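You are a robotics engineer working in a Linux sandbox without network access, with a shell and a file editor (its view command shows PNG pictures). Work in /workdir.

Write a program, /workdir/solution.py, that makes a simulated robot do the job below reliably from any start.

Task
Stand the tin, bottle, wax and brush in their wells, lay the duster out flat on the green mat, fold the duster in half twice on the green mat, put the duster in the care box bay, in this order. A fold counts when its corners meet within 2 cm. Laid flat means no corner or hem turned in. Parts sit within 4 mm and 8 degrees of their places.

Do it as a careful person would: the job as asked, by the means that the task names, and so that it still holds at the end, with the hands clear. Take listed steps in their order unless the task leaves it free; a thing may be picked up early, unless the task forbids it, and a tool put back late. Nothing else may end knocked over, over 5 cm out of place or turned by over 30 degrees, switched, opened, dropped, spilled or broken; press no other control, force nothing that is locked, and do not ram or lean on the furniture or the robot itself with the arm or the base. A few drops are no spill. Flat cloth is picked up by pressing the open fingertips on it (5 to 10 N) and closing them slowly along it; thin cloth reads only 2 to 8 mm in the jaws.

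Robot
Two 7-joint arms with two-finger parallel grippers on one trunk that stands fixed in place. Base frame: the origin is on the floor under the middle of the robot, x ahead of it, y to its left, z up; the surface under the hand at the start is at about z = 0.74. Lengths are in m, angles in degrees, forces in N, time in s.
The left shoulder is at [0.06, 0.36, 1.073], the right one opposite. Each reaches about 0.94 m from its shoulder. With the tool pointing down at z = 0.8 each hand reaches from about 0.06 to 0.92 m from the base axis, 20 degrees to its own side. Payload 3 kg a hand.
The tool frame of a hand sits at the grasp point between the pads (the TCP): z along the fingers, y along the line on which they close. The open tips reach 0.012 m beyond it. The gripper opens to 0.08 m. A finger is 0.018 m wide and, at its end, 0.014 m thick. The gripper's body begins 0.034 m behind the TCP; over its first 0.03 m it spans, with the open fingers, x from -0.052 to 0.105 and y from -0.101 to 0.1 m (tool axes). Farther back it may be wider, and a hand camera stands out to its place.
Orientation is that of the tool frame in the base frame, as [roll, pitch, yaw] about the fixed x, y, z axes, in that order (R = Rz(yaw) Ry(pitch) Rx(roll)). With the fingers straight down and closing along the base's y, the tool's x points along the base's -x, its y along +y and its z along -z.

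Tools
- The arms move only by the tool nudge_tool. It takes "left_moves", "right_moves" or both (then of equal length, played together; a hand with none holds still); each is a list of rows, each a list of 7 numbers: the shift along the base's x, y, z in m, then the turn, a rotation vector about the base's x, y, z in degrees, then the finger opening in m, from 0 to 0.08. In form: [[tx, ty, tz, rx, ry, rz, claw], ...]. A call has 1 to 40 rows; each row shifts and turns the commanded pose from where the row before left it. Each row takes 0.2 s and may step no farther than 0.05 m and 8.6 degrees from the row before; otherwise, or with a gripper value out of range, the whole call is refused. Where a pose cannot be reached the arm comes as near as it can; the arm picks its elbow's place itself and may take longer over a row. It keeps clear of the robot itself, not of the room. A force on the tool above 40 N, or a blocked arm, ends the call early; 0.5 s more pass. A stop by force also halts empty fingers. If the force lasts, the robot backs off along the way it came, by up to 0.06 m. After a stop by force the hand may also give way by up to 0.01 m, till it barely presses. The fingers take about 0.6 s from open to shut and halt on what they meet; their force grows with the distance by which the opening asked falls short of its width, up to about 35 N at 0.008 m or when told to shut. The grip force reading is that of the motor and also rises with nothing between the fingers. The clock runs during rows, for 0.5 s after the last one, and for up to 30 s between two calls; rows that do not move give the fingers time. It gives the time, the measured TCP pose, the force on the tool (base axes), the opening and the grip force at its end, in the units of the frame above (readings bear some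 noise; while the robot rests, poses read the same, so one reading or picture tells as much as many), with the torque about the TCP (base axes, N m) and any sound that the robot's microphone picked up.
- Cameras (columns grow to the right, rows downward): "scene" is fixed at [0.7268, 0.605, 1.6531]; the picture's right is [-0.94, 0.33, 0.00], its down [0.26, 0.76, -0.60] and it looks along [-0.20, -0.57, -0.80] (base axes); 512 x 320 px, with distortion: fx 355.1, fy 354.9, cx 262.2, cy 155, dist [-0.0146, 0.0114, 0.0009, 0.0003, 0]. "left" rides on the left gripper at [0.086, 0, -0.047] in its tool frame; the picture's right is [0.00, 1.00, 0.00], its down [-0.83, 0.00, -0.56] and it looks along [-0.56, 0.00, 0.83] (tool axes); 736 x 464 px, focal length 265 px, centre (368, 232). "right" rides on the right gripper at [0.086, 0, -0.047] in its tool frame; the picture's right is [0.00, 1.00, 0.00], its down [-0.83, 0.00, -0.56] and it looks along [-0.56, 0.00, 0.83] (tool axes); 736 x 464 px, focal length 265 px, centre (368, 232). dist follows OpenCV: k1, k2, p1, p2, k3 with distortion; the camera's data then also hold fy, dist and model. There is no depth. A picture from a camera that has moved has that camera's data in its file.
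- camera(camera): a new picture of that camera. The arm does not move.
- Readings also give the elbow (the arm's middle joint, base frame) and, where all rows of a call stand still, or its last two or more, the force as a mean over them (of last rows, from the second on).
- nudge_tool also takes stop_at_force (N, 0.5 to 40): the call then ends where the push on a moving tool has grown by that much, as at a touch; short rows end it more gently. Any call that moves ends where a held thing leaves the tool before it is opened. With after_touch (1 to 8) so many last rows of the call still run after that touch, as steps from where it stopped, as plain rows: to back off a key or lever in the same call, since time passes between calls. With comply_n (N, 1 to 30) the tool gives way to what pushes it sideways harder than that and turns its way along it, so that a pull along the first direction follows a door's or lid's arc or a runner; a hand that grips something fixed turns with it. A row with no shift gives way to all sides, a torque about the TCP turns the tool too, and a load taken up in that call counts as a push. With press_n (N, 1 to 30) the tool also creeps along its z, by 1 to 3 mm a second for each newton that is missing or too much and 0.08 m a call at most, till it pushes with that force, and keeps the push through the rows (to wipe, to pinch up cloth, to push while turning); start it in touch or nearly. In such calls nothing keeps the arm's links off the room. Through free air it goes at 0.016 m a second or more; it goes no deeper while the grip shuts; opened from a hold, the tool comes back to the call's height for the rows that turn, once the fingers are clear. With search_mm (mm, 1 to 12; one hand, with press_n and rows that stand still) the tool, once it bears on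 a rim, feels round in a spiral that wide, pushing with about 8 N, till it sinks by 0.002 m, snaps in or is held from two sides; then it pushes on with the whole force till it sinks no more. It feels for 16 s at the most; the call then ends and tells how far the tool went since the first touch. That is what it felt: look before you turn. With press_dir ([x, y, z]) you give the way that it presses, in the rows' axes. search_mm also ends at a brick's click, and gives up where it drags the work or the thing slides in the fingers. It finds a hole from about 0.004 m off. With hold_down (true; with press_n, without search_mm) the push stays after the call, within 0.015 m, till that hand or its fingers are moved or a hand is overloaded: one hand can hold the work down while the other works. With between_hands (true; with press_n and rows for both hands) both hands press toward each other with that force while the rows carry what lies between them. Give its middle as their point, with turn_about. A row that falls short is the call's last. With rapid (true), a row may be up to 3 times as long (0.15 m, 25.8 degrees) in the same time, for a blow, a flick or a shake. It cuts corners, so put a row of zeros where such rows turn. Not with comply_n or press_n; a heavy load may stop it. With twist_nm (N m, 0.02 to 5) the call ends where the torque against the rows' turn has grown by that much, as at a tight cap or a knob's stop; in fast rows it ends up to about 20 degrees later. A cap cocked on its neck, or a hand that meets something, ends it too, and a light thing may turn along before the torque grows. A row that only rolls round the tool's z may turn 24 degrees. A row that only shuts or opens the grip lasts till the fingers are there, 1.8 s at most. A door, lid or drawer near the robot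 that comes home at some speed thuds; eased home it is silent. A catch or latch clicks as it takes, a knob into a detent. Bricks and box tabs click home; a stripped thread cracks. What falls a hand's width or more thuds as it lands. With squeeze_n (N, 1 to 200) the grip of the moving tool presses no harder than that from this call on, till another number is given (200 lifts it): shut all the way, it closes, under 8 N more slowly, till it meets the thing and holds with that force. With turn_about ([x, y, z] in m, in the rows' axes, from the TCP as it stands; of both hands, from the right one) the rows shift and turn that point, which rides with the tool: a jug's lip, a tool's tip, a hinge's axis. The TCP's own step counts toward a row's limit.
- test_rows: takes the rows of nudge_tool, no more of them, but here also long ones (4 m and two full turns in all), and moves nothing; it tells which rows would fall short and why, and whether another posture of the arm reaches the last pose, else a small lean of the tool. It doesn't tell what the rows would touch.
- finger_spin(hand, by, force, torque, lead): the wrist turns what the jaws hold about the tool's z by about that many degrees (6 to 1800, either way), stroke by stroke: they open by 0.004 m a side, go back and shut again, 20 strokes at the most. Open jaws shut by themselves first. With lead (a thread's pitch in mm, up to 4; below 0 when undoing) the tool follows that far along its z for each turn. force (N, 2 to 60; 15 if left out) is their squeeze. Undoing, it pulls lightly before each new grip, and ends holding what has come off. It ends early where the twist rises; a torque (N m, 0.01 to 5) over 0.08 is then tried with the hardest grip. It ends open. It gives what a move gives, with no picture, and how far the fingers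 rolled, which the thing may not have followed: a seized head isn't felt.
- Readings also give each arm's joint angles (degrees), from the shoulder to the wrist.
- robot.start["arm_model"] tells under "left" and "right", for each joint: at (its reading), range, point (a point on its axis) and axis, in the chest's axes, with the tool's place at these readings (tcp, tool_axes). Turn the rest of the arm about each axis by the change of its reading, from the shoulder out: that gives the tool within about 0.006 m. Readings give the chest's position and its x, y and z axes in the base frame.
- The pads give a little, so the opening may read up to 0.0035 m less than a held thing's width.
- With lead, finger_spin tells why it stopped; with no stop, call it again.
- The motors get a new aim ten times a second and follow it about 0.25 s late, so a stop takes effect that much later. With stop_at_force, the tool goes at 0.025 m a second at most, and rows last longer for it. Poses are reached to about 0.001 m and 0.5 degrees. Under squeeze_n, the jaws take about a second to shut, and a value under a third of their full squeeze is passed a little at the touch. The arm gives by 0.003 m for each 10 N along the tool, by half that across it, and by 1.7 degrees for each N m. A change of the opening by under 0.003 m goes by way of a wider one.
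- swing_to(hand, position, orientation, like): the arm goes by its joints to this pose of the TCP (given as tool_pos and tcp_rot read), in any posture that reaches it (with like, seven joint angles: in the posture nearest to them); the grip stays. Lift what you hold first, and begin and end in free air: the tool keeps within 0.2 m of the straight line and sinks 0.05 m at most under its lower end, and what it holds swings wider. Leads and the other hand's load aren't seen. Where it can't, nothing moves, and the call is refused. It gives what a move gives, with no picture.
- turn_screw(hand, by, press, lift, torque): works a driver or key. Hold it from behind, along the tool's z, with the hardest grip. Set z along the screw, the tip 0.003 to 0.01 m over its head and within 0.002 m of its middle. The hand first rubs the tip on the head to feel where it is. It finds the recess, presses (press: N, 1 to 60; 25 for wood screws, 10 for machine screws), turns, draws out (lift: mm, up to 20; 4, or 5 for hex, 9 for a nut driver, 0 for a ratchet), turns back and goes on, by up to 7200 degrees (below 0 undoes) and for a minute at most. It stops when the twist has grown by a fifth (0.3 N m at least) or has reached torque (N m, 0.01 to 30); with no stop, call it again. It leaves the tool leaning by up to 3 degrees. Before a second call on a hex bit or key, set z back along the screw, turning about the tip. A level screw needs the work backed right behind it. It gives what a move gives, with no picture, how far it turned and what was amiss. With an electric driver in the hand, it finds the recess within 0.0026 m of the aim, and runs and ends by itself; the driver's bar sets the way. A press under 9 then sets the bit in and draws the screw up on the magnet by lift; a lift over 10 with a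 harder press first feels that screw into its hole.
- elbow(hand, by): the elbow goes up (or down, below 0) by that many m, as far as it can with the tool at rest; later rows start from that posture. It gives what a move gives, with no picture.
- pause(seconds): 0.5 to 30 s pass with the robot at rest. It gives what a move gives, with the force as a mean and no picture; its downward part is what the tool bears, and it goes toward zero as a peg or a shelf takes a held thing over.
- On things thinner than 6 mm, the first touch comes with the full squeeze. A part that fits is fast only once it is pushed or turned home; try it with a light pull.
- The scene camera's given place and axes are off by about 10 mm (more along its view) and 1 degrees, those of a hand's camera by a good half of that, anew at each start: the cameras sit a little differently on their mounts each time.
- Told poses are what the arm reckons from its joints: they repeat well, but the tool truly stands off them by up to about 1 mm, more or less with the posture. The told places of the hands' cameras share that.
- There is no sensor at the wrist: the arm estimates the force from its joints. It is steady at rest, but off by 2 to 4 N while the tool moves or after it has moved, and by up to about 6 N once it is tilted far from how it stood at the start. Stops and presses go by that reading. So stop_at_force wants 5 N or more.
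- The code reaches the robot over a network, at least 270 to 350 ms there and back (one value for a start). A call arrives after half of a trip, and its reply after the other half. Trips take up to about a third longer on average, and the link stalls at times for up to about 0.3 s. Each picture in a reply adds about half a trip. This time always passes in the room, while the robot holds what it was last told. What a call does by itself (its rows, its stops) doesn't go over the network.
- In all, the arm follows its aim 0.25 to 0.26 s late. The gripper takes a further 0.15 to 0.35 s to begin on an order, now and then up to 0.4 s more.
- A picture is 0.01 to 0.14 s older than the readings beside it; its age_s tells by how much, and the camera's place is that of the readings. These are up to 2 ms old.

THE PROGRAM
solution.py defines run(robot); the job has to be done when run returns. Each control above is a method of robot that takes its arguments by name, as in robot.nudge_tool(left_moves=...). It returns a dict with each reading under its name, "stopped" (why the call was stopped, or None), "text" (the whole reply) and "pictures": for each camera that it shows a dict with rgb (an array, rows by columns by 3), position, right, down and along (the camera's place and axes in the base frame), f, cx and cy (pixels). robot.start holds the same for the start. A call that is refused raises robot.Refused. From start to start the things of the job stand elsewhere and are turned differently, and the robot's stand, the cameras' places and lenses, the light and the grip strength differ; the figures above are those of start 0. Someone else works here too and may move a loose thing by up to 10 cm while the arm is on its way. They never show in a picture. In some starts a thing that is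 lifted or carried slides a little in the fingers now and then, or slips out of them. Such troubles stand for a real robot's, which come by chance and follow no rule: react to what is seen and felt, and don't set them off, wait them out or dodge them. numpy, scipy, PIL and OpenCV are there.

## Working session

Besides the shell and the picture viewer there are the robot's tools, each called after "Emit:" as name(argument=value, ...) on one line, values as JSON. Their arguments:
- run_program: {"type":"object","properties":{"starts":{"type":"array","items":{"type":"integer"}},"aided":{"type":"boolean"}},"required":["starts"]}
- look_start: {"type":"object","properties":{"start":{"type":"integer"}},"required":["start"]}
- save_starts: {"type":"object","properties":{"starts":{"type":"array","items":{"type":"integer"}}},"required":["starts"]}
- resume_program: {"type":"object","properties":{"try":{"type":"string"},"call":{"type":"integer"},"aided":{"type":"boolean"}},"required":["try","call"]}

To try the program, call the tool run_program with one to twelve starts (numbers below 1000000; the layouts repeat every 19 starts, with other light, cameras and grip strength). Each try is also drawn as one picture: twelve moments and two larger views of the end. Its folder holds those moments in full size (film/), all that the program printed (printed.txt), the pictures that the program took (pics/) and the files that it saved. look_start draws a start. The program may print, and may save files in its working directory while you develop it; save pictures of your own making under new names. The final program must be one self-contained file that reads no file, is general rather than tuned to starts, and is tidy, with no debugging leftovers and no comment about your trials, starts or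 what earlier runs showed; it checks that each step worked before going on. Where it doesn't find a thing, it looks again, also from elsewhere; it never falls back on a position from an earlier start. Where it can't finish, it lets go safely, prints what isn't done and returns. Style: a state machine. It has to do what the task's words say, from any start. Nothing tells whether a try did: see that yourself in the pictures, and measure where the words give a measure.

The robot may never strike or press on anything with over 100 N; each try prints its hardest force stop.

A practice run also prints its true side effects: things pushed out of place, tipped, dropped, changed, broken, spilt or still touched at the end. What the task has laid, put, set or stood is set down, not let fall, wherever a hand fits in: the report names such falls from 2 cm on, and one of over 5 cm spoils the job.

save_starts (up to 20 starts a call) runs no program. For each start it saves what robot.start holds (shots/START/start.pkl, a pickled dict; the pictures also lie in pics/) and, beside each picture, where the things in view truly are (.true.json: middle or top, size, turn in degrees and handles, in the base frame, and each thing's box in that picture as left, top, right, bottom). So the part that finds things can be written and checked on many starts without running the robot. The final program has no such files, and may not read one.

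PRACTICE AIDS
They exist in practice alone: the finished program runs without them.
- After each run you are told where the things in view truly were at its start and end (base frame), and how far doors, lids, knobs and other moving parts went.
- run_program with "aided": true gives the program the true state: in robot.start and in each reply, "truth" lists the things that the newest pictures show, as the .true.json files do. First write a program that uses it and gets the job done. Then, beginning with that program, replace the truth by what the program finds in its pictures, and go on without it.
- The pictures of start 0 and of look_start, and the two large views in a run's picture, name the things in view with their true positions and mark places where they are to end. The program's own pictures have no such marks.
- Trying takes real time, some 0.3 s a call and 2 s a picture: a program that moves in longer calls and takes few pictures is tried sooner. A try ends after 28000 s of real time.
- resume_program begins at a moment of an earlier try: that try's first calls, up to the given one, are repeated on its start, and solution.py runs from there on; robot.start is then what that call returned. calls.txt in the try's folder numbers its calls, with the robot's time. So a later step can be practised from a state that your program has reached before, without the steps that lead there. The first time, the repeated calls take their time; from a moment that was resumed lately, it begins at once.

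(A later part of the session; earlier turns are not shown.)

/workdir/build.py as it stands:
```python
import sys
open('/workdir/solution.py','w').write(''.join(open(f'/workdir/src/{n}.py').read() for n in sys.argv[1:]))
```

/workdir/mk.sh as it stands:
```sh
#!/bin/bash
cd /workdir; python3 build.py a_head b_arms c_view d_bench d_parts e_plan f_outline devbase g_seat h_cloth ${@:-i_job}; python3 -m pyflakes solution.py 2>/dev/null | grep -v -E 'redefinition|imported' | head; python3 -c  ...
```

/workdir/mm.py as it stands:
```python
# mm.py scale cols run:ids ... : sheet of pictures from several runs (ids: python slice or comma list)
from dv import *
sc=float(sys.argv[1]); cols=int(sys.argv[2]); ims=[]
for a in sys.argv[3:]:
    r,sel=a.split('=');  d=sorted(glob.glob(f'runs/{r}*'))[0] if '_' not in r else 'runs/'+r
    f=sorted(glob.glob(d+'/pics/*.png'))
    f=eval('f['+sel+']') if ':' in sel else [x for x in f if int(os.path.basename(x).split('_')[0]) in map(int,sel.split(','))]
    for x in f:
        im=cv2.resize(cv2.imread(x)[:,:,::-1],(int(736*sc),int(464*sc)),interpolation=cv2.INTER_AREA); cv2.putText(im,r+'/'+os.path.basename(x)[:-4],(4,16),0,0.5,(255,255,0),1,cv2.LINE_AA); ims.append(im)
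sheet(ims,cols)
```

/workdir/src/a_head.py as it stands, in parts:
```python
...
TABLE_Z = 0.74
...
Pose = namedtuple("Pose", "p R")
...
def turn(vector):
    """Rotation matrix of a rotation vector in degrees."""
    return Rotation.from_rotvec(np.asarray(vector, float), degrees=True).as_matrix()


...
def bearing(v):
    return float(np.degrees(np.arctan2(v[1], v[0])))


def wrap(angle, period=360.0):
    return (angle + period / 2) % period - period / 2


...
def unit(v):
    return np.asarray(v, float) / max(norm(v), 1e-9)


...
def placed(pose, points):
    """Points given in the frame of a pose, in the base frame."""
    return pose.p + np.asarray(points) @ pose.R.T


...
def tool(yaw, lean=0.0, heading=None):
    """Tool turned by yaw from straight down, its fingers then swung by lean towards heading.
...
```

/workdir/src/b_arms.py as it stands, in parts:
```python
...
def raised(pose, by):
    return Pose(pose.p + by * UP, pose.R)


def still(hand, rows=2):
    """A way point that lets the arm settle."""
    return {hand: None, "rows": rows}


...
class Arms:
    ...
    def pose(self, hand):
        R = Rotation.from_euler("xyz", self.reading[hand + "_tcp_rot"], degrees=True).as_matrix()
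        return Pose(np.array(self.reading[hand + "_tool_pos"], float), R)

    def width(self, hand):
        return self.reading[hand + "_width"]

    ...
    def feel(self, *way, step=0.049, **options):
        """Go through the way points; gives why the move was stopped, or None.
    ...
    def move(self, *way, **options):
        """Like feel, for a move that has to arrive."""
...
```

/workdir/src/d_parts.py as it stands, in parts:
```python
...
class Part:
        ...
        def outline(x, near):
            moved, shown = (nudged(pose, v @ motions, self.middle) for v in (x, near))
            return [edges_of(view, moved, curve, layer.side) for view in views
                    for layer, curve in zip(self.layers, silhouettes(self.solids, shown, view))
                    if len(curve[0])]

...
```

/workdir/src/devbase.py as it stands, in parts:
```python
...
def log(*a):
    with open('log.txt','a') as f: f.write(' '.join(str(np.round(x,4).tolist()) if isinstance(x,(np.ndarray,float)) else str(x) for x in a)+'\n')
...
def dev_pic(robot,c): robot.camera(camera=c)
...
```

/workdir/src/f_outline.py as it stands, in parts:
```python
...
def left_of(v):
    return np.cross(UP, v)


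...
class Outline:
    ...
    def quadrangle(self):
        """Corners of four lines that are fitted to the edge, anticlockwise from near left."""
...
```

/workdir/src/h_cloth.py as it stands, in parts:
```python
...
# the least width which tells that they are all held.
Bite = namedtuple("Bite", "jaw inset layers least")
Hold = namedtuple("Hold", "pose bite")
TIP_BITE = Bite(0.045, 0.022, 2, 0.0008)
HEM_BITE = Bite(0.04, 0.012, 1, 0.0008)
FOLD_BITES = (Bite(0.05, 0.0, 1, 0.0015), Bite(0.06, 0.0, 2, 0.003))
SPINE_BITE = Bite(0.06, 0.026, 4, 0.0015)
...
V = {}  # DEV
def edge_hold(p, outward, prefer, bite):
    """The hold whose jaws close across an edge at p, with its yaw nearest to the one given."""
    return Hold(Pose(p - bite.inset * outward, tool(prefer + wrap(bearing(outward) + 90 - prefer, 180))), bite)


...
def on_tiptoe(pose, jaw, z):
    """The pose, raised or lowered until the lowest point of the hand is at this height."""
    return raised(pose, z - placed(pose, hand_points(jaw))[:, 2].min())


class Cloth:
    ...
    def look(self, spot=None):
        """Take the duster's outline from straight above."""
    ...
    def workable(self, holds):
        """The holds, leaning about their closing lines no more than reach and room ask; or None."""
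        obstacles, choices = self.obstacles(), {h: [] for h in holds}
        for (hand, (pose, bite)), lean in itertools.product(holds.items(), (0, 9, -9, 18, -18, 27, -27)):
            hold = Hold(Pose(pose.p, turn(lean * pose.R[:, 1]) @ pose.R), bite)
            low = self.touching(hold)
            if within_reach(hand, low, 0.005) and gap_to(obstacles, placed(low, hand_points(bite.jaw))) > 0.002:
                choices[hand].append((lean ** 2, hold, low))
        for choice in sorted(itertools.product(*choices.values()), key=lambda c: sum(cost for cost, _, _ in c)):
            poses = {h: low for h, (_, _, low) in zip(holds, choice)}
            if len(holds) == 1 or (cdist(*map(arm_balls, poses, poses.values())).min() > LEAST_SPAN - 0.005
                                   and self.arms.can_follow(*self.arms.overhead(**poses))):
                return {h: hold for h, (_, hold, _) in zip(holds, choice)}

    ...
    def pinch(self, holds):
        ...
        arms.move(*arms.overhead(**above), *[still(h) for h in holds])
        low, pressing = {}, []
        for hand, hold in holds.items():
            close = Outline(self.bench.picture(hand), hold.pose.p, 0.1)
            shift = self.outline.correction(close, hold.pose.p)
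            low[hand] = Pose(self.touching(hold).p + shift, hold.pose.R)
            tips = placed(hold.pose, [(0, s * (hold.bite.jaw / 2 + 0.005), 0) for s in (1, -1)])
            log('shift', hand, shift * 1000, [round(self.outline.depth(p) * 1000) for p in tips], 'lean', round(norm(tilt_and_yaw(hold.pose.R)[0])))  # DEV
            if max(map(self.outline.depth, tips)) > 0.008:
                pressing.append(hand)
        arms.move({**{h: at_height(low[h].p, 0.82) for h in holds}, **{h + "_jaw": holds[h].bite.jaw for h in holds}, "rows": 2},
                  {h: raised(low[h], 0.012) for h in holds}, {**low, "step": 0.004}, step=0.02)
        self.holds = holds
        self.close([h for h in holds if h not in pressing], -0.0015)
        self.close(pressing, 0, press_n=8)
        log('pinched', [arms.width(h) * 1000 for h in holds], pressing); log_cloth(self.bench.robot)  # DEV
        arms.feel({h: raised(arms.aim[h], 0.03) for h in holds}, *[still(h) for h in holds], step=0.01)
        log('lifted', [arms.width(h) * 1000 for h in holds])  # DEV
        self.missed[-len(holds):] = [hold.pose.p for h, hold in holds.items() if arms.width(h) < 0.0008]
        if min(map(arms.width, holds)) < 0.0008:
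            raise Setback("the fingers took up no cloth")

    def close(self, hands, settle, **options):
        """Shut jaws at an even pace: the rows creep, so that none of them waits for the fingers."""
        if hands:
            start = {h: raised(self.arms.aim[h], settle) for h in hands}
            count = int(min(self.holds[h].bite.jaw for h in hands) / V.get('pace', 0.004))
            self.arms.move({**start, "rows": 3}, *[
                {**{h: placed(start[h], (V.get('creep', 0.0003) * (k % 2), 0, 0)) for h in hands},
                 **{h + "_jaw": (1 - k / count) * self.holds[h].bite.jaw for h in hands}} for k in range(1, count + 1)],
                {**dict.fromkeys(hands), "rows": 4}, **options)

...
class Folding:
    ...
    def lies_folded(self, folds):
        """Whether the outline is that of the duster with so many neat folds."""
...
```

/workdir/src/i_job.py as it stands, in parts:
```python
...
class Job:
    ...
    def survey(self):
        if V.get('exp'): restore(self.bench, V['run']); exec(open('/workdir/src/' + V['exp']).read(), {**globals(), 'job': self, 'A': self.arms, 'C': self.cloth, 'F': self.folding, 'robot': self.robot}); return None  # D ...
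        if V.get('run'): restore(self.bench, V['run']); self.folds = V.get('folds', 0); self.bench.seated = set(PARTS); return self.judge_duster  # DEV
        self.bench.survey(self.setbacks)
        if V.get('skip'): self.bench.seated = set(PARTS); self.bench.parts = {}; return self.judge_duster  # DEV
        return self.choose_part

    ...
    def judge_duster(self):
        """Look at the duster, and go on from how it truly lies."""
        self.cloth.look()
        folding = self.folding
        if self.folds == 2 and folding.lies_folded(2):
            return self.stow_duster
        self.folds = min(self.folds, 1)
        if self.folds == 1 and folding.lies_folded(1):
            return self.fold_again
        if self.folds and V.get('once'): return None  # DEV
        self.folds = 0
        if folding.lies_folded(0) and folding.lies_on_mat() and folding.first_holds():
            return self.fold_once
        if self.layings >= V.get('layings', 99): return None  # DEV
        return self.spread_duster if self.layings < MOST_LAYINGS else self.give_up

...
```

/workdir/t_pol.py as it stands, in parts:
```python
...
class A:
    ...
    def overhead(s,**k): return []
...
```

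```bash
cd /workdir; python3 folds.py '025_*' pinched,hanging,laid; cat runs/025_start17/calls.txt | sed -n 50,75p | cut -c1-160; ls runs/025_start17/pics
```

```text
== runs/025_start3 {'skip': 1, 'layings': 6, 'setbacks': 4, 'once': 1}
  flat z [2, 1, 12, 3]
  fold1 pinc 245 [-245, -15, 1] 251 [251, 10, 8] top 20 [2.2, 2.6]
  fold1 hang 11 [-9, 5, 5] 20 [17, -7, 8] top 166 [2.0, 2.4]
  fold1 laid 5 [-3, 1, 4] 11 [-4, 8, 7] top 20 [2.0, 2.4]
  fold1 outl 6 [-3, 1, 5] 12 [-5, 8, 7] top 20 [2.0, 2.4]
  fold2 pinc 3D 256 xy 256 [[-16, 110, 9], [4, 130, 5], [3, -126, 1], [-3, -110, 11]] top 36 [4.6]
  fold2 hang 3D 45 xy 45 [[-29, 6, 42], [-2, 3, 15], [2, -3, 12], [2, -26, 33]] top 177 [3.6]
  fold2 laid 3D 38 xy 38 [[-23, -11, 5], [7, 12, 8], [3, 11, 3], [-3, -13, 1]] top 47 [3.6]
  fold2 outl 3D 37 xy 37 [[-23, -10, 11], [7, 11, 7], [3, 10, 3], [-3, -14, 1]] top 42 [3.6]
  stow  pinc 3D 55 xy 54 [[-26, -32, 1], [6, 11, 11], [2, 12, 5], [-2, -12, 1]] top 43 [4.1]
  stow  hang 3D 71 xy 40 [[-26, -18, 114], [2, 12, 57], [-2, 6, 54], [5, -6, 51]] top 199 [4.1]
  stow  laid 3D 65 xy 65 [[-25, -48, 22], [12, 5, 18], [-2, 2, 11], [3, -2, 7]] top 46 [4.1]
  stow  outl 3D 64 xy 64 [[-25, -47, 22], [12, 5, 17], [-2, 2, 11], [3, -2, 7]] top 41 [4.1]
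== runs/025_start4 {'skip': 1, 'layings': 6, 'setbacks': 4, 'once': 1, 'margin': 0.045}
  flat z [7, 10, 1, 7]
  fold1 pinc 248 [-248, -6, 4] 246 [246, -1, 6] top 23 [2.2, 2.2]
  fold1 hang 13 [11, 6, 1] 7 [-4, 2, 5] top 165 [2.2, 2.2]
  fold1 laid 16 [-1, -8, 14] 4 [0, 4, 2] top 21 [2.2, 2.2]
  fold1 outl 16 [-2, -8, 14] 4 [0, 4, 2] top 16 [2.2, 2.2]
  fold2 pinc 3D 255 xy 255 [[-2, 132, 2], [-6, 119, 13], [2, -119, 3], [2, -123, 1]] top 36 [8.6]
  fold2 hang 3D 43 xy 30 [[9, 5, 5], [-9, 14, 37], [-12, -13, 35], [14, -6, 6]] top 170 [7.0]
  fold2 laid 3D 45 xy 44 [[6, 14, 1], [-9, -14, 17], [-6, -20, 2], [20, 16, 1]] top 44 [7.0]
  fold2 outl 3D 44 xy 44 [[6, 14, 2], [-9, -14, 13], [-6, -20, 2], [20, 14, 1]] top 25 [7.0]
  stow  pinc 3D 44 xy 43 [[4, 17, 1], [-4, -17, 16], [-8, -17, 8], [18, 18, 1]] top 37 [3.6]
  stow  hang 3D 52 xy 39 [[-2, 3, 34], [5, 27, 78], [-15, -6, 55], [2, -3, 36]] top 197 [3.4]
  stow  laid 3D 43 xy 42 [[-4, 15, 7], [10, -20, 23], [-25, -15, 14], [5, 15, 7]] top 50 [3.4]
  stow  outl 3D 42 xy 42 [[-4, 15, 7], [8, -17, 26], [-25, -15, 14], [5, 15, 7]] top 44 [3.4]
== runs/025_start7 {'skip': 1, 'layings': 6, 'setbacks': 4, 'once': 1, 'margin': 0.045}
  flat z [1, 15, 3, 1]
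  fold1 pinc 244 [243, -9, 14] 254 [254, -8, 2] top 24 [2.7, 2.5]
  fold1 hang 16 [13, -6, 8] 7 [-4, 3, 5] top 165 [2.5, 2.5]
  fold1 laid 6 [-1, 5, 3] 4 [2, -4, 0] top 19 [2.5, 2.5]
  fold1 outl 6 [-1, 5, 3] 4 [2, -4, 0] top 14 [2.5, 2.5]
  fold2 pinc 3D 256 xy 256 [[-3, 123, 7], [0, 123, 1], [1, -133, 2], [0, -123, 2]] top 33 [8.3]
  fold2 hang 3D 47 xy 41 [[-10, 34, 30], [4, 1, 7], [1, -7, 8], [0, -1, 30]] top 169 [7.0]
  fold2 laid 3D 31 xy 31 [[-16, -6, 2], [4, 10, 2], [5, 6, 1], [-4, -20, 3]] top 47 [7.0]
  fold2 outl 3D 30 xy 30 [[-16, -7, 3], [4, 9, 2], [5, 7, 1], [-4, -20, 3]] top 35 [7.0]
  stow  pinc 3D 28 xy 28 [[-15, -9, 7], [4, 10, 2], [6, 9, 1], [-3, -17, 4]] top 52 [4.0]
  stow  hang 3D 34 xy 34 [[-28, 3, 72], [2, 1, 59], [-2, -1, 57], [5, -4, 67]] top 202 [3.7]
  stow  laid 3D 45 xy 44 [[-34, -10, 13], [1, 8, 8], [-1, 6, 7], [10, -6, 7]] top 59 [3.7]
  stow  outl 3D 38 xy 38 [[-28, -4, 9], [1, 6, 8], [-1, 4, 7], [10, -8, 7]] top 40 [3.7]
== runs/025_start8 {'skip': 1, 'layings': 6, 'setbacks': 4, 'once': 1, 'margin': 0.045}
== runs/025_start9 {'skip': 1, 'layings': 6, 'setbacks': 4, 'once': 1}
  flat z [13, 1, 1, 17]
  fold1 pinc 250 [248, -28, 16] 227 [225, -25, 12] top 25 [4.6, 2.3]
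  fold1 hang 28 [22, -17, 1] 46 [32, -22, 25] top 167 [2.3, 2.3]
  fold1 laid 15 [2, 15, 1] 29 [23, -18, 0] top 20 [2.3, 2.3]
  fold1 outl 14 [1, 14, 2] 29 [23, -18, 0] top 19 [2.3, 2.3]
  fold2 pinc 3D 261 xy 261 [[21, -137, 1], [-1, -116, 1], [-1, 123, 3], [1, 116, 1]] top 32 [8.1]
  fold2 hang 3D 39 xy 30 [[11, 3, 16], [-3, -24, 40], [-17, 1, 21], [2, -1, 15]] top 165 [7.2]
  fold2 laid 3D 32 xy 32 [[16, -1, 5], [-2, -27, 1], [-14, 1, 3], [3, 1, 1]] top 44 [7.2]
  fold2 outl 3D 32 xy 32 [[16, -1, 5], [-2, -27, 1], [-13, 1, 4], [3, 1, 1]] top 40 [7.2]
  stow  pinc 3D 32 xy 31 [[16, 8, 6], [-3, -17, 2], [-12, -3, 2], [2, 3, 2]] top 42 [4.3]
  stow  hang 3D 58 xy 57 [[1, 3, 59], [16, -49, 71], [-12, 1, 79], [0, -1, 75]] top 211 [4.1]
  stow  laid 3D 47 xy 47 [[4, 13, 11], [-3, -33, 8], [-9, -2, 7], [5, 2, 10]] top 46 [4.1]
  stow  outl 3D 47 xy 47 [[4, 11, 10], [-4, -34, 7], [-10, -1, 8], [5, 1, 9]] top 38 [4.1]
== runs/025_start11 {'skip': 1, 'layings': 6, 'setbacks': 4, 'once': 1}
  flat z [15, 1, 1, 1]
  fold1 pinc 248 [247, 10, 13] 239 [239, 12, 0] top 25 [2.2, 2.6]
  fold1 hang 22 [15, 15, 6] 24 [3, -15, 19] top 166 [2.2, 2.6]
  fold1 laid 16 [-5, -15, 2] 21 [-14, 15, 4] top 21 [2.2, 2.6]
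  fold1 outl 16 [-5, -15, 2] 18 [-12, 13, 2] top 14 [2.2, 2.6]
  fold2 pinc 3D 260 xy 260 [[2, 134, 1], [-2, -118, 5], [6, -126, 4], [-2, 118, 2]] top 28 [10.2]
  fold2 hang 3D 37 xy 34 [[6, 5, 13], [2, -5, 14], [-4, -23, 23], [-1, 11, 36]] top 167 [7.8]
  fold2 laid 3D 22 xy 21 [[3, 9, 2], [1, 7, 1], [-7, -7, 1], [-1, -12, 9]] top 32 [7.8]
  fold2 outl 3D 22 xy 21 [[3, 9, 2], [1, 7, 1], [-7, -7, 1], [-1, -12, 9]] top 31 [7.8]
  stow  pinc 3D 22 xy 21 [[2, 9, 2], [1, 7, 1], [-7, -7, 1], [-1, -12, 9]] top 32 [11.2]
  stow  hang 3D 34 xy 21 [[1, 7, 74], [4, -7, 73], [-2, -8, 65], [0, 13, 92]] top 205 [7.7]
  stow  laid 3D 22 xy 20 [[0, -2, 9], [4, 2, 9], [-1, 3, 7], [0, -17, 15]] top 45 [7.7]
  stow  outl 3D 18 xy 17 [[1, -1, 9], [5, 1, 9], [-1, 2, 7], [-1, -15, 14]] top 33 [7.7]
== runs/025_start15 {'skip': 1, 'layings': 6, 'setbacks': 4, 'once': 1, 'margin': 0.045}
  flat z [6, 5, 4, 8]
  fold1 pinc 250 [-250, 7, 6] 254 [-254, 9, 5] top 19 [2.2, 2.4]
  fold1 hang 14 [-13, 5, 1] 21 [20, -6, 2] top 166 [2.2, 2.4]
  fold1 laid 7 [0, 2, 7] 10 [-3, 6, 7] top 20 [2.2, 2.4]
  fold1 outl 8 [0, 3, 7] 10 [-4, 6, 7] top 14 [2.2, 2.4]
  fold2 pinc 3D 252 xy 252 [[0, 120, 9], [1, 120, 1], [1, -132, 1], [-3, -120, 9]] top 33 [5.9]
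  fold2 hang 3D 54 xy 49 [[-26, 27, 41], [3, 5, 9], [3, -5, 9], [-3, -16, 32]] top 174 [3.5]
  fold2 laid 3D 49 xy 49 [[-28, -14, 8], [5, 12, 4], [12, 14, 5], [-4, -12, 1]] top 48 [3.5]
  fold2 outl 3D 48 xy 48 [[-28, -13, 7], [5, 12, 3], [12, 14, 5], [-4, -12, 1]] top 25 [3.5]
  stow  pinc 3D 57 xy 56 [[-20, -32, 9], [4, 12, 3], [11, 15, 3], [-3, -12, 1]] top 37 [3.8]
  stow  hang 3D 65 xy 36 [[-21, 0, 105], [-2, 0, 56], [1, 0, 53], [13, -12, 51]] top 202 [3.8]
  stow  laid 3D 58 xy 58 [[-24, -47, 14], [-1, 3, 10], [1, 5, 8], [11, -3, 7]] top 46 [3.8]
  stow  outl 3D 54 xy 54 [[-27, -40, 15], [-1, 3, 10], [1, 5, 7], [11, -3, 7]] top 37 [3.8]
== runs/025_start17 {'skip': 1, 'layings': 6, 'setbacks': 4, 'once': 1}
  flat z [11, 10, 1, 2]
  fold1 pinc 246 [246, 4, 8] 249 [249, 7, 9] top 22 [2.4, 2.4]
  fold1 hang 20 [20, 2, 3] 36 [36, 4, 3] top 167 [2.4, 2.4]
  fold1 laid 6 [-2, -4, 4] 6 [-2, -5, 3] top 20 [2.4, 2.4]
  fold1 outl 6 [-2, -4, 4] 6 [-1, -5, 3] top 12 [2.4, 2.4]
  fold2 pinc 3D 258 xy 258 [[3, 138, 2], [0, -115, 1], [-2, -120, 5], [0, 115, 4]] top 37 [2.9]
   SETBACK the duster is not fully in the jaws
   SETBACK the duster is not fully in the jaws
   SETBACK the duster is not fully in the jaws
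   SETBACK the duster is not fully in the jaws
50 143.9 s camera
51 146.6 s nudge_tool
52 156.9 s nudge_tool
53 159.2 s nudge_tool
54 161.3 s nudge_tool
55 161.7 s camera
56 167.6 s nudge_tool
57 174.1 s nudge_tool
58 175.7 s nudge_tool
59 176.1 s camera
60 180.6 s nudge_tool
61 184.9 s nudge_tool
62 185.2 s camera
63 191.9 s nudge_tool
64 192.3 s camera
65 194.9 s nudge_tool
66 200.8 s nudge_tool
67 202.7 s nudge_tool
68 204.5 s nudge_tool
69 208.4 s nudge_tool
70 209.8 s nudge_tool
71 211.2 s nudge_tool
000_left.json
000_left.png
000_right.json
000_right.png
000_scene.json
000_scene.png
004_right.json
004_right.png
006_right.json
006_right.png
010_left.json
010_left.png
013_left.json
013_left.png
018_right.json
018_right.png
022_left.json
022_left.png
023_right.json
023_right.png
042_right.json
042_right.png
047_left.json
047_left.png
048_right.json
048_right.png
063_right.json
063_right.png
068_left.json
068_left.png
069_right.json
069_right.png
075_scene.json
075_scene.png
080_scene.json
080_scene.png
083_right.json
083_right.png
086_right.json
086_right.png
```

```bash
cd /workdir; ls runs/025_start7/pics/*.png | tail -14 | xargs -n1 basename | tr '\n' ' '; python3 mm.py 0.7 3 025_start7=-11:
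```

```text
121_right.png 126_left.png 127_right.png 133_scene.png 137_scene.png 140_right.png 142_right.png 148_scene.png 152_scene.png 154_right.png 156_right.png 162_scene.png 166_scene.png 170_left.png 
```

View /workdir/v/m.png

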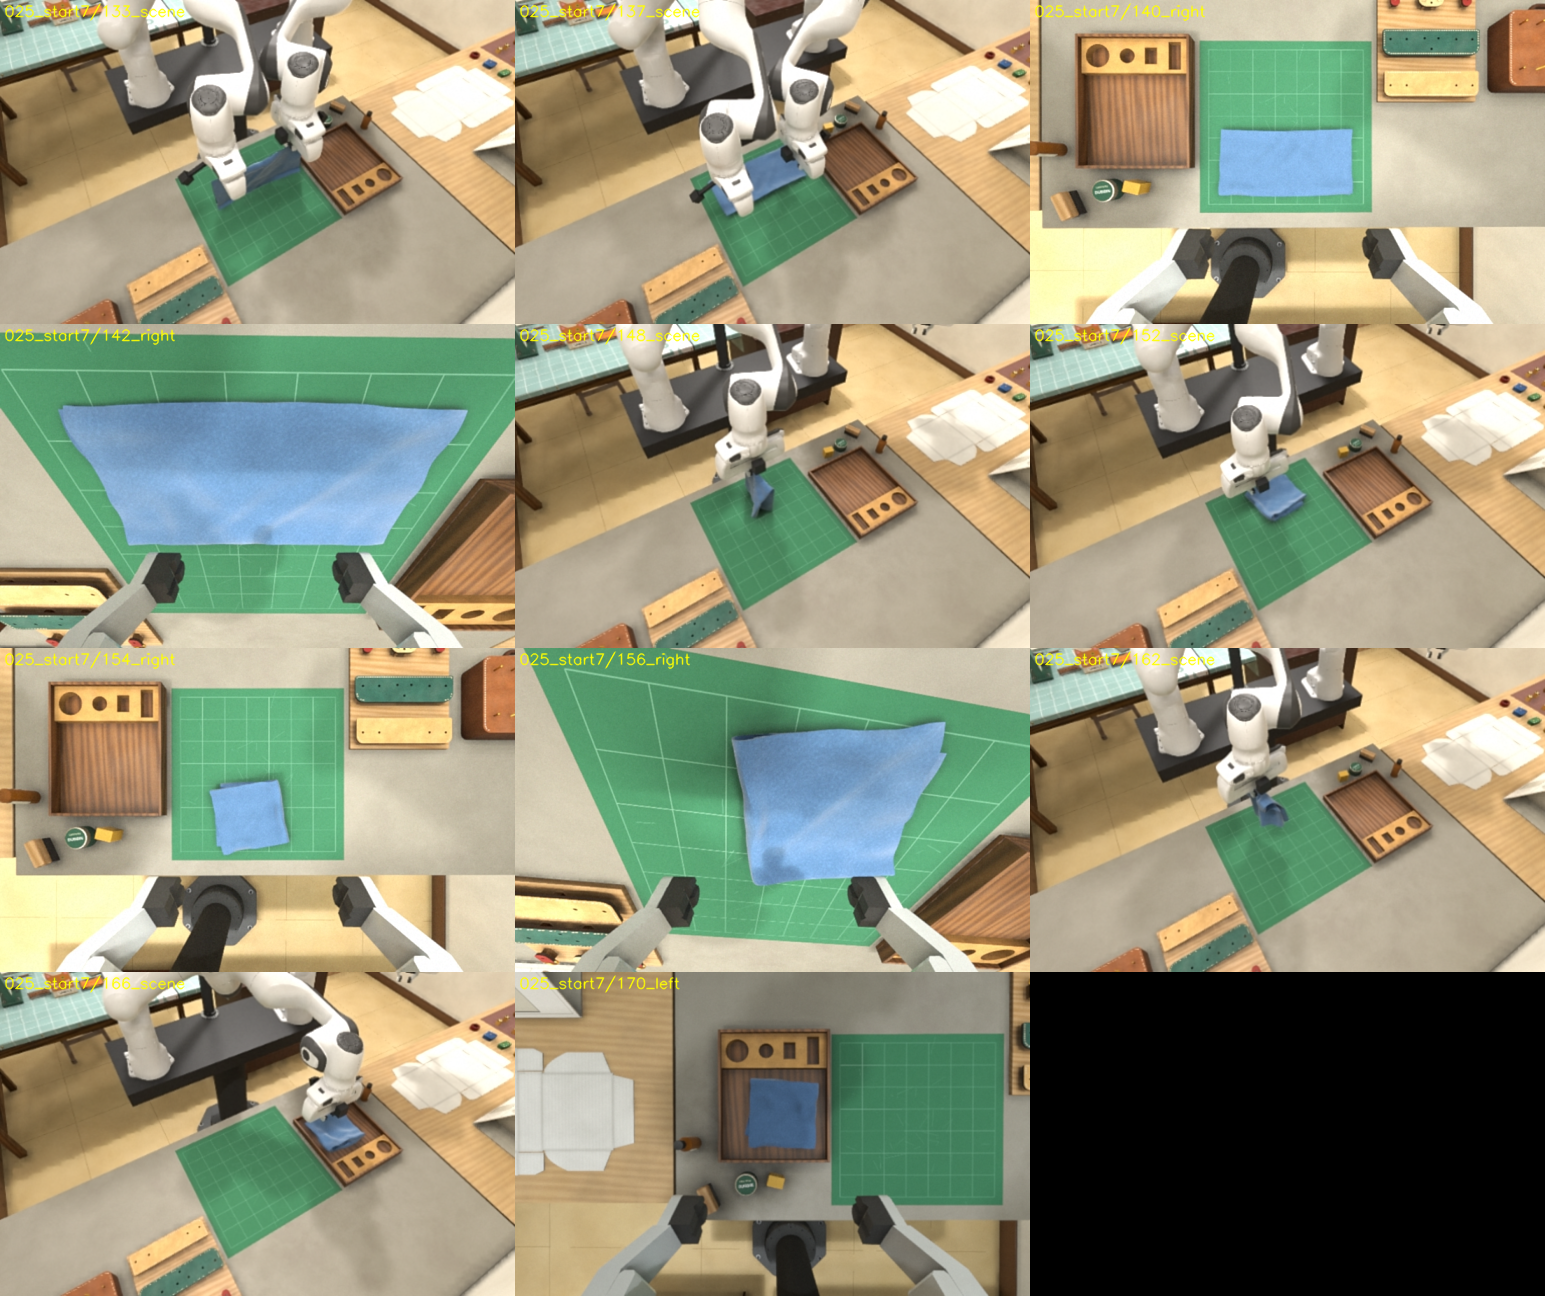

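```bash
cd /workdir; cp src/h_cloth.py src/old_h_cloth4.py; python3 - <<'E'
import re
s=open('src/h_cloth.py').read()
s=s.replace('Bite = namedtuple("Bite", "jaw inset layers least")\nHold = namedtuple("Hold", "pose bite")','Bite = namedtuple("Bite", "jaw inset layers least press anchor", defaults=(8, 0))\nHold = namedtuple("Hold", "pose bite slide", defaults=(np.zeros(3),))')
s=s.replace('tool(prefer + wrap(bearing(outward) + 90 - prefer, 180))), bite)','tool(prefer + wrap(bearing(outward) + 90 - prefer, 180))), bite, -bite.anchor * bite.jaw / 2 * outward)')
s=s.replace('for (hand, (pose, bite)), lean in','for (hand, (pose, bite, slide)), lean in').replace('pose.R[:, 1]) @ pose.R), bite)','pose.R[:, 1]) @ pose.R), bite, slide)')
s=s.replace('if max(map(self.outline.depth, tips)) > 0.008:','if max(map(self.outline.depth, tips)) > 0.008 and hold.bite.press:')
s=s.replace('self.close(pressing, 0, press_n=8)','self.close(pressing, 0, press_n=hold.bite.press)')
s=s.replace("placed(start[h], (V.get('creep', 0.0003) * (k % 2), 0, 0)) for h","placed(start[h], (V.get('creep', 0.0003) * (k % 2), 0, 0)) + k / count * self.holds[h].slide for h")
s=s.replace("Bite(0.06, 0.0, 2, 0.003))","Bite(0.06, 0.0, 2, 0.002))")
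open('src/h_cloth.py','w').write(s)
s=open('src/i_job.py').read()
s=s.replace("        if self.folds == 2 and folding.lies_folded(2):","        if self.folds == 2 and (folding.lies_folded(2) or V.get('run')):")
open('src/i_job.py','w').write(s)
E
./mk.sh; cat > queue.txt <<'E'
run='025_start17',folds=1,once=1,s=0.15,bite2=Bite(0.05,0,2,0.0015,8),bite4=Bite(0.04,0.011,10,0.0015,0,0),ss=0.3
run='025_start17',folds=1,once=1,s=0.15,bite2=Bite(0.05,0,2,0.0015,18),bite4=Bite(0.05,0.016,4,0.0015,0,1),ss=0.3
run='025_start17',folds=1,once=1,s=0.15,bite2=Bite(0.035,0,2,0.0015,18),bite4=Bite(0.05,0.016,2,0.0015,5,1),ss=0.3
run='025_start17',folds=1,once=1,s=0.7,bite2=Bite(0.05,0,2,0.0015,8),nostow=1
E
```

```text
(no output)
```

Emit:
resume_program(try="025_start17", call=59, aided=true)

```text
start 17: the program ran to its end; ended at 270 s after 30 calls; force stops 0; side effects: none; picture: runs/026_start17/film.png
truly, at the start (base frame, m): dubbin tin middle [0.528, 0.32, 0.754], turned 103.0 degrees; oil bottle middle [0.617, 0.354, 0.779], turned 83.0 degrees; wax block middle [0.529, 0.245, 0.757], turned 122.0 degrees; horsehair brush middle [0.485, 0.165, 0.757], turned -151.0 degrees; duster middle [0.687, -0.172, 0.762], its own corners [[0.655, -0.062, 0.746], [0.669, -0.184, 0.741], [0.786, -0.202, 0.747], [0.617, -0.143, 0.741]], 19% lying open; green mat top [0.678, -0.13, 0.74], turned -90.0 degrees; care box bay top [0.691, 0.195, 0.746], turned -90.0 degrees; wooden care box middle [0.728, 0.195, 0.753], turned -90.0 degrees; order box lid flap middle [0.698, 0.537, 0.741], turned to 0.0 degrees (shut 90.0, open 0.0); order box right lid wing middle [0.589, 0.638, 0.741], turned to 0.0 degrees (shut 90.0, open 0.0)
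truly, at the end (base frame, m): dubbin tin middle [0.528, 0.32, 0.754], turned 103.0 degrees; oil bottle middle [0.617, 0.354, 0.779], turned 83.0 degrees; wax block middle [0.529, 0.245, 0.757], turned 122.0 degrees; horsehair brush middle [0.485, 0.165, 0.757], turned -151.0 degrees; duster middle [0.661, 0.221, 0.761], its own corners [[0.674, 0.26, 0.748], [0.64, 0.077, 0.747], [0.577, 0.299, 0.741], [0.691, 0.166, 0.747]], 35% lying open; green mat top [0.678, -0.13, 0.74], turned -90.0 degrees; care box bay top [0.689, 0.187, 0.746], turned -89.0 degrees; wooden care box middle [0.726, 0.188, 0.753], turned -89.0 degrees
truly, parts that move: order box lid flap turns from 90 (shut) to 0 (open) degrees: 0 at the start, 0 to 0 on the way, 0 at the end; order box right lid wing turns from 90 (shut) to 0 (open) degrees: 0 at the start, 0 to 0 on the way, 0 at the end; order box right back ear turns from 90 (shut) to 0 (open) degrees: 0 at the start, 0 to 0 on the way, 0 at the end; order box lid turns from 90 (shut) to 0 (open) degrees: 0 at the start, 0 to 0 on the way, 0 at the end; order box right side turns from 90 (shut) to 0 (open) degrees: 0 at the start, 0 to 0 on the way, 0 at the end; order box back wall turns from 90 (shut) to 0 (open) degrees: -0 at the start, -0 to -0 on the way, -0 at the end
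run='025_start17',folds=1,once=1,s=0.15,bite2=Bite(0.05,0,2,0.0015,8),bite4=Bite(0.04,0.011,10,0.0015,0,0),ss=0.3
```

```bash
cd /workdir; python3 folds.py '026_*' pinched,hanging,laid; python3 mm.py 0.6 3 026_start17=-11:
```

```text
== runs/026_start17 run='025_start17',folds=1,once=1,s=0.15,bite2=Bite(0.05,0,2,0.0015,8),bite4=Bite(0.04,0.011,10,0.0015,0,0),ss=0.3
  fold2 pinc 3D 277 xy 277 [[6, 144, 2], [3, -133, 1], [-9, -125, 3], [-4, 125, 2]] top 17 [2.3]
  fold2 hang 3D 279 xy 279 [[1, 149, 2], [-1, -130, 1], [-9, -6, 23], [1, 6, 21]] top 167 [2.3]
  fold2 laid 3D 226 xy 226 [[12, 56, 2], [-25, -167, 1], [-7, -1, 17], [7, 1, 13]] top 38 [2.3]
  fold2 outl 3D 227 xy 227 [[13, 50, 2], [-23, -174, 1], [-7, -2, 14], [8, 2, 7]] top 41 [2.3]
  stow  pinc 3D 218 xy 218 [[12, 52, 2], [-22, -163, 10], [-7, -1, 13], [7, 1, 7]] top 40 [2.2]
  stow  hang 3D 262 xy 47 [[-7, -10, 40], [13, -9, 259], [-31, 9, 1], [7, 12, 1]] top 263 [2.2]
  stow  laid 3D 218 xy 218 [[14, 47, 8], [-15, -127, 7], [-84, 80, 1], [30, -47, 7]] top 53 [2.2]
  stow  outl 3D 231 xy 231 [[17, 47, 8], [-17, -136, 7], [-80, 86, 1], [34, -47, 7]] top 54 [2.2]
```

View /workdir/v/m.png

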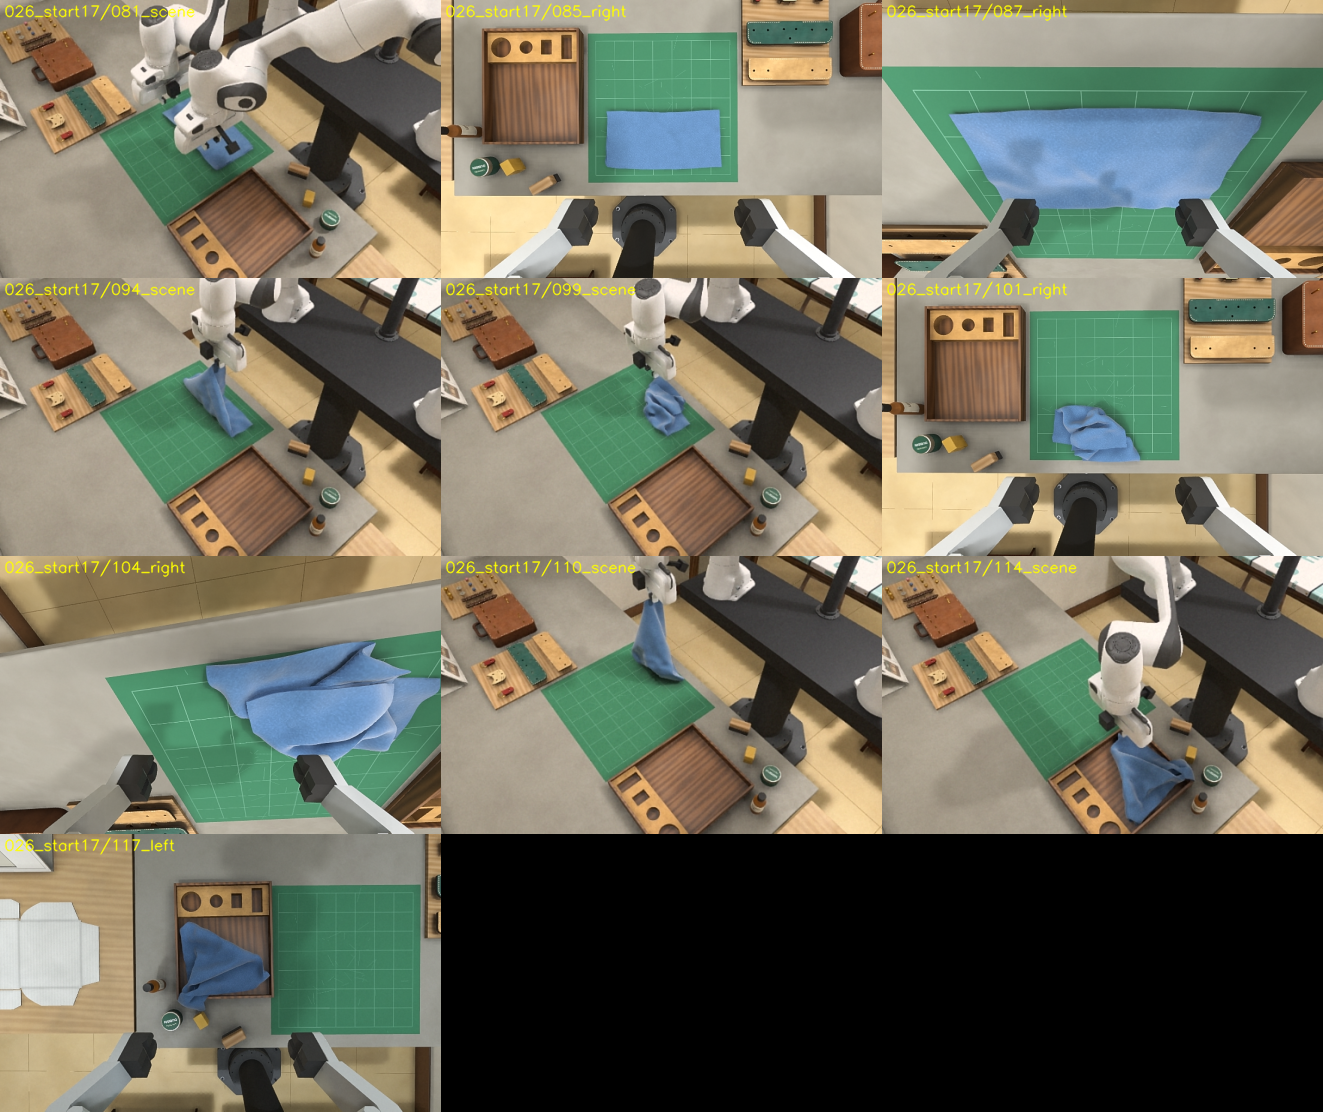

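```bash
cd /workdir; sed -i "s/(folding.lies_folded(2) or V.get('run'))/(folding.lies_folded(2) or V.get('run') and self.cloth.outline.area < 0.03 and min(map(self.cloth.outline.depth, self.cloth.outline.quadrangle())) > -0.025)/" src/i_job.py; ./mk.sh; cat queue.txt
```

```text
run='025_start17',folds=1,once=1,s=0.15,bite2=Bite(0.05,0,2,0.0015,18),bite4=Bite(0.05,0.016,4,0.0015,0,1),ss=0.3
run='025_start17',folds=1,once=1,s=0.15,bite2=Bite(0.035,0,2,0.0015,18),bite4=Bite(0.05,0.016,2,0.0015,5,1),ss=0.3
run='025_start17',folds=1,once=1,s=0.7,bite2=Bite(0.05,0,2,0.0015,8),nostow=1
```

Emit:
resume_program(try="025_start17", call=59, aided=true)

```text
start 17: the program ran to its end; ended at 231 s after 16 calls; force stops 0; side effects: none; picture: runs/027_start17/film.png
truly, at the start (base frame, m): dubbin tin middle [0.528, 0.32, 0.754], turned 103.0 degrees; oil bottle middle [0.617, 0.354, 0.779], turned 83.0 degrees; wax block middle [0.529, 0.245, 0.757], turned 122.0 degrees; horsehair brush middle [0.485, 0.165, 0.757], turned -151.0 degrees; duster middle [0.687, -0.172, 0.762], its own corners [[0.655, -0.062, 0.746], [0.669, -0.184, 0.741], [0.786, -0.202, 0.747], [0.617, -0.143, 0.741]], 19% lying open; green mat top [0.678, -0.13, 0.74], turned -90.0 degrees; care box bay top [0.691, 0.195, 0.746], turned -90.0 degrees; wooden care box middle [0.728, 0.195, 0.753], turned -90.0 degrees; order box lid flap middle [0.698, 0.537, 0.741], turned to 0.0 degrees (shut 90.0, open 0.0); order box right lid wing middle [0.589, 0.638, 0.741], turned to 0.0 degrees (shut 90.0, open 0.0)
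truly, at the end (base frame, m): dubbin tin middle [0.528, 0.32, 0.754], turned 103.0 degrees; oil bottle middle [0.617, 0.354, 0.779], turned 83.0 degrees; wax block middle [0.529, 0.245, 0.757], turned 122.0 degrees; horsehair brush middle [0.485, 0.165, 0.757], turned -151.0 degrees; duster middle [0.55, -0.104, 0.752], its own corners [[0.528, 0.008, 0.742], [0.496, -0.215, 0.741], [0.516, -0.04, 0.753], [0.537, -0.044, 0.753]], 28% lying open; green mat top [0.678, -0.13, 0.74], turned -90.0 degrees; care box bay top [0.691, 0.195, 0.746], turned -90.0 degrees
truly, parts that move: order box lid flap turns from 90 (shut) to 0 (open) degrees: 0 at the start, 0 to 0 on the way, 0 at the end; order box right lid wing turns from 90 (shut) to 0 (open) degrees: 0 at the start, 0 to 0 on the way, 0 at the end
run='025_start17',folds=1,once=1,s=0.15,bite2=Bite(0.05,0,2,0.0015,18),bite4=Bite(0.05,0.016,4,0.0015,0,1),ss=0.3
```

Emit:
resume_program(try="025_start17", call=59, aided=true)

```text
start 17: the program ran to its end; ended at 199 s after 7 calls; force stops 0; side effects: care cloth is still touched; picture: runs/028_start17/film.png
truly, at the start (base frame, m): dubbin tin middle [0.528, 0.32, 0.754], turned 103.0 degrees; oil bottle middle [0.617, 0.354, 0.779], turned 83.0 degrees; wax block middle [0.529, 0.245, 0.757], turned 122.0 degrees; horsehair brush middle [0.485, 0.165, 0.757], turned -151.0 degrees; duster middle [0.687, -0.172, 0.762], its own corners [[0.655, -0.062, 0.746], [0.669, -0.184, 0.741], [0.786, -0.202, 0.747], [0.617, -0.143, 0.741]], 19% lying open; green mat top [0.678, -0.13, 0.74], turned -90.0 degrees; care box bay top [0.691, 0.195, 0.746], turned -90.0 degrees; wooden care box middle [0.728, 0.195, 0.753], turned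 -90.0 degrees; order box lid flap middle [0.698, 0.537, 0.741], turned to 0.0 degrees (shut 90.0, open 0.0); order box right lid wing middle [0.589, 0.638, 0.741], turned to 0.0 degrees (shut 90.0, open 0.0)
truly, at the end (base frame, m): dubbin tin middle [0.528, 0.32, 0.754], turned 103.0 degrees; oil bottle middle [0.617, 0.354, 0.779], turned 83.0 degrees; wax block middle [0.529, 0.245, 0.757], turned 122.0 degrees; horsehair brush middle [0.485, 0.165, 0.757], turned -151.0 degrees; duster middle [0.588, -0.131, 0.743], its own corners [[0.522, 0.01, 0.741], [0.519, -0.267, 0.741], [0.512, -0.264, 0.744], [0.516, -0.003, 0.743]], 49% lying open; green mat top [0.678, -0.13, 0.74], turned -90.0 degrees; care box bay top [0.691, 0.195, 0.746], turned -90.0 degrees; pocket panel middle [0.768, -0.445, 0.759], turned -90.0 degrees; wooden care box middle [0.728, 0.195, 0.753], turned -90.0 degrees; flap panel middle [0.858, -0.445, 0.759], turned -90.0 degrees
truly, parts that move: order box lid flap turns from 90 (shut) to 0 (open) degrees: 0 at the start, 0 to 0 on the way, 0 at the end; order box right lid wing turns from 90 (shut) to 0 (open) degrees: 0 at the start, 0 to 0 on the way, 0 at the end
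run='025_start17',folds=1,once=1,s=0.15,bite2=Bite(0.035,0,2,0.0015,18),bite4=Bite(0.05,0.016,2,0.0015,5,1),ss=0.3
Setback: stopped in row 10 (right hand): the held thing left the tool; the commanded pose is now the measured one
```

Emit:
resume_program(try="025_start17", call=59, aided=true)

```text
start 17: the program ran to its end; ended at 220 s after 16 calls; force stops 0; side effects: none; picture: runs/029_start17/film.png
truly, at the start (base frame, m): dubbin tin middle [0.528, 0.32, 0.754], turned 103.0 degrees; oil bottle middle [0.617, 0.354, 0.779], turned 83.0 degrees; wax block middle [0.529, 0.245, 0.757], turned 122.0 degrees; horsehair brush middle [0.485, 0.165, 0.757], turned -151.0 degrees; duster middle [0.687, -0.172, 0.762], its own corners [[0.655, -0.062, 0.746], [0.669, -0.184, 0.741], [0.786, -0.202, 0.747], [0.617, -0.143, 0.741]], 19% lying open; green mat top [0.678, -0.13, 0.74], turned -90.0 degrees; care box bay top [0.691, 0.195, 0.746], turned -90.0 degrees; wooden care box middle [0.728, 0.195, 0.753], turned -90.0 degrees; order box lid flap middle [0.698, 0.537, 0.741], turned to 0.0 degrees (shut 90.0, open 0.0); order box right lid wing middle [0.589, 0.638, 0.741], turned to 0.0 degrees (shut 90.0, open 0.0)
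truly, at the end (base frame, m): dubbin tin middle [0.528, 0.32, 0.754], turned 103.0 degrees; oil bottle middle [0.617, 0.354, 0.779], turned 83.0 degrees; wax block middle [0.529, 0.245, 0.757], turned 122.0 degrees; horsehair brush middle [0.485, 0.165, 0.757], turned -151.0 degrees; duster middle [0.63, -0.104, 0.754], its own corners [[0.649, -0.039, 0.741], [0.631, -0.103, 0.741], [0.607, -0.036, 0.741], [0.563, -0.036, 0.741]], 26% lying open; green mat top [0.678, -0.13, 0.74], turned -90.0 degrees; care box bay top [0.691, 0.195, 0.746], turned -90.0 degrees
truly, parts that move: order box lid flap turns from 90 (shut) to 0 (open) degrees: 0 at the start, 0 to 0 on the way, 0 at the end; order box right lid wing turns from 90 (shut) to 0 (open) degrees: 0 at the start, 0 to 0 on the way, 0 at the end
run='025_start17',folds=1,once=1,s=0.7,bite2=Bite(0.05,0,2,0.0015,8),nostow=1
```

```bash
cd /workdir; ls runs | tail -4; python3 folds.py '027_*,028_*,029_*' pinched,hanging,laid
```

```text
026_start17
027_start17
028_start17
029_start17
== runs/027_start17 run='025_start17',folds=1,once=1,s=0.15,bite2=Bite(0.05,0,2,0.0015,18),bite4=Bite(0.05,0.016,4,0.0015,0,1),ss=0.3
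  fold2 pinc 3D 275 xy 275 [[5, 143, 2], [4, -132, 1], [-7, -124, 4], [-3, 125, 2]] top 17 [3.5]
  fold2 hang 3D 279 xy 279 [[1, 149, 2], [0, -130, 1], [-10, -8, 23], [0, 8, 21]] top 167 [2.3]
  fold2 laid 3D 224 xy 224 [[5, 60, 2], [-29, -160, 1], [-5, 2, 28], [12, -2, 20]] top 39 [2.3]
  fold2 outl 3D 225 xy 225 [[6, 50, 2], [-26, -173, 1], [-6, 2, 13], [15, -2, 13]] top 44 [2.3]
== runs/028_start17 run='025_start17',folds=1,once=1,s=0.15,bite2=Bite(0.035,0,2,0.0015,18),bite4=Bite(0.05,0.016,2,0.0015,5,1),ss=0.3
   SETBACK stopped in row 10 (right hand): the held thing left the tool; the commanded pose i
== runs/029_start17 run='025_start17',folds=1,once=1,s=0.7,bite2=Bite(0.05,0,2,0.0015,8),nostow=1
  fold2 pinc 3D 289 xy 289 [[1, 149, 1], [-6, -140, 1], [-2, -135, 6], [4, 135, 5]] top 32 [7.0]
  fold2 hang 3D 137 xy 137 [[49, 48, 1], [0, -80, 1], [-31, -14, 5], [1, 13, 5]] top 162 [2.7]
  fold2 laid 3D 91 xy 91 [[30, -1, 1], [12, -64, 1], [-12, 1, 1], [-52, 1, 1]] top 50 [2.7]
  fold2 outl 3D 95 xy 95 [[30, -2, 1], [12, -66, 1], [-12, 2, 1], [-56, 2, 1]] top 40 [2.7]
```

```bash
cd /workdir
cat > src/x2.py <<'E'
def rel(msg):
    dev_pic(robot,'right'); c=np.array(robot.truth['duster']['own_corners']); log('STEP',msg,'w',round(A.width('right')*1e3,1),'z',round((A.pose('right').p[2]-.74)*1e3,1),((c-c0)*1e3).round().astype(int).tolist())
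def scoop(p,out,J,g,lean,press,anchor=1):
    global c0
    R=turn(lean*left_of(out))@tool(wrap(bearing(out)+90,180))
    pose=on_tiptoe(Pose(p+(g-J/2)*out,R),J,TABLE_Z+0.004)
    A.move(*A.overhead(right=raised(pose,0.05)),{'right_jaw':J,'rows':3})
    A.move({'right':raised(pose,0.01)},{'right':pose,'step':0.004},step=0.02)
    dev_pic(robot,'right'); c0=np.array(robot.truth['duster']['own_corners'])
    A.feel({'right':None,'rows':6},press_n=press,press_dir=[0,0,-1]); rel(f'pressed J{J} g{g} lean{lean} press{press} anchor{anchor}')
    s=A.aim['right']; n=int(J/0.003)
    A.feel(*[{'right':s.p-anchor*max(0,k-1)/n*J/2*out+0.0003*(k%2)*left_of(out),'right_jaw':max(0,1-k/n)*J} for k in range(1,n+2)],{'right':None,'rows':4},press_n=press,press_dir=[0,0,-1]); rel('closed')
    A.feel({'right':raised(A.aim['right'],0.04)},still('right'),step=0.01); rel('lifted')
    A.feel({'right':raised(A.aim['right'],-0.035)},{'right_jaw':0.03,'rows':4},{'right':raised(A.aim['right'],0.02)},step=0.01); rel('released')
C.look(); nl,nr,fr,fl=C.outline.quadrangle()
for end,cfg in zip((0,1),V['cfg']):
    a,b,o=((nl,fl,unit(nl-nr)),(nr,fr,unit(nr-nl)))[end]
    scoop(a+0.016*unit(b-a),o,*cfg)
E
sed -i "s/exec(open('\/workdir\/src\/' + V\['exp'\]).read(), {/exec(open('\/workdir\/src\/' + V['exp']).read(), {/" src/i_job.py
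cat > queue.txt <<'E'
run='025_start17',exp='x2.py',cfg=[(0.04,0.007,3,6),(0.04,0.007,8,6)]
run='025_start17',exp='x2.py',cfg=[(0.04,0.007,0,8),(0.04,0.007,16,5)]
E
./mk.sh
```

```text
(no output)
```

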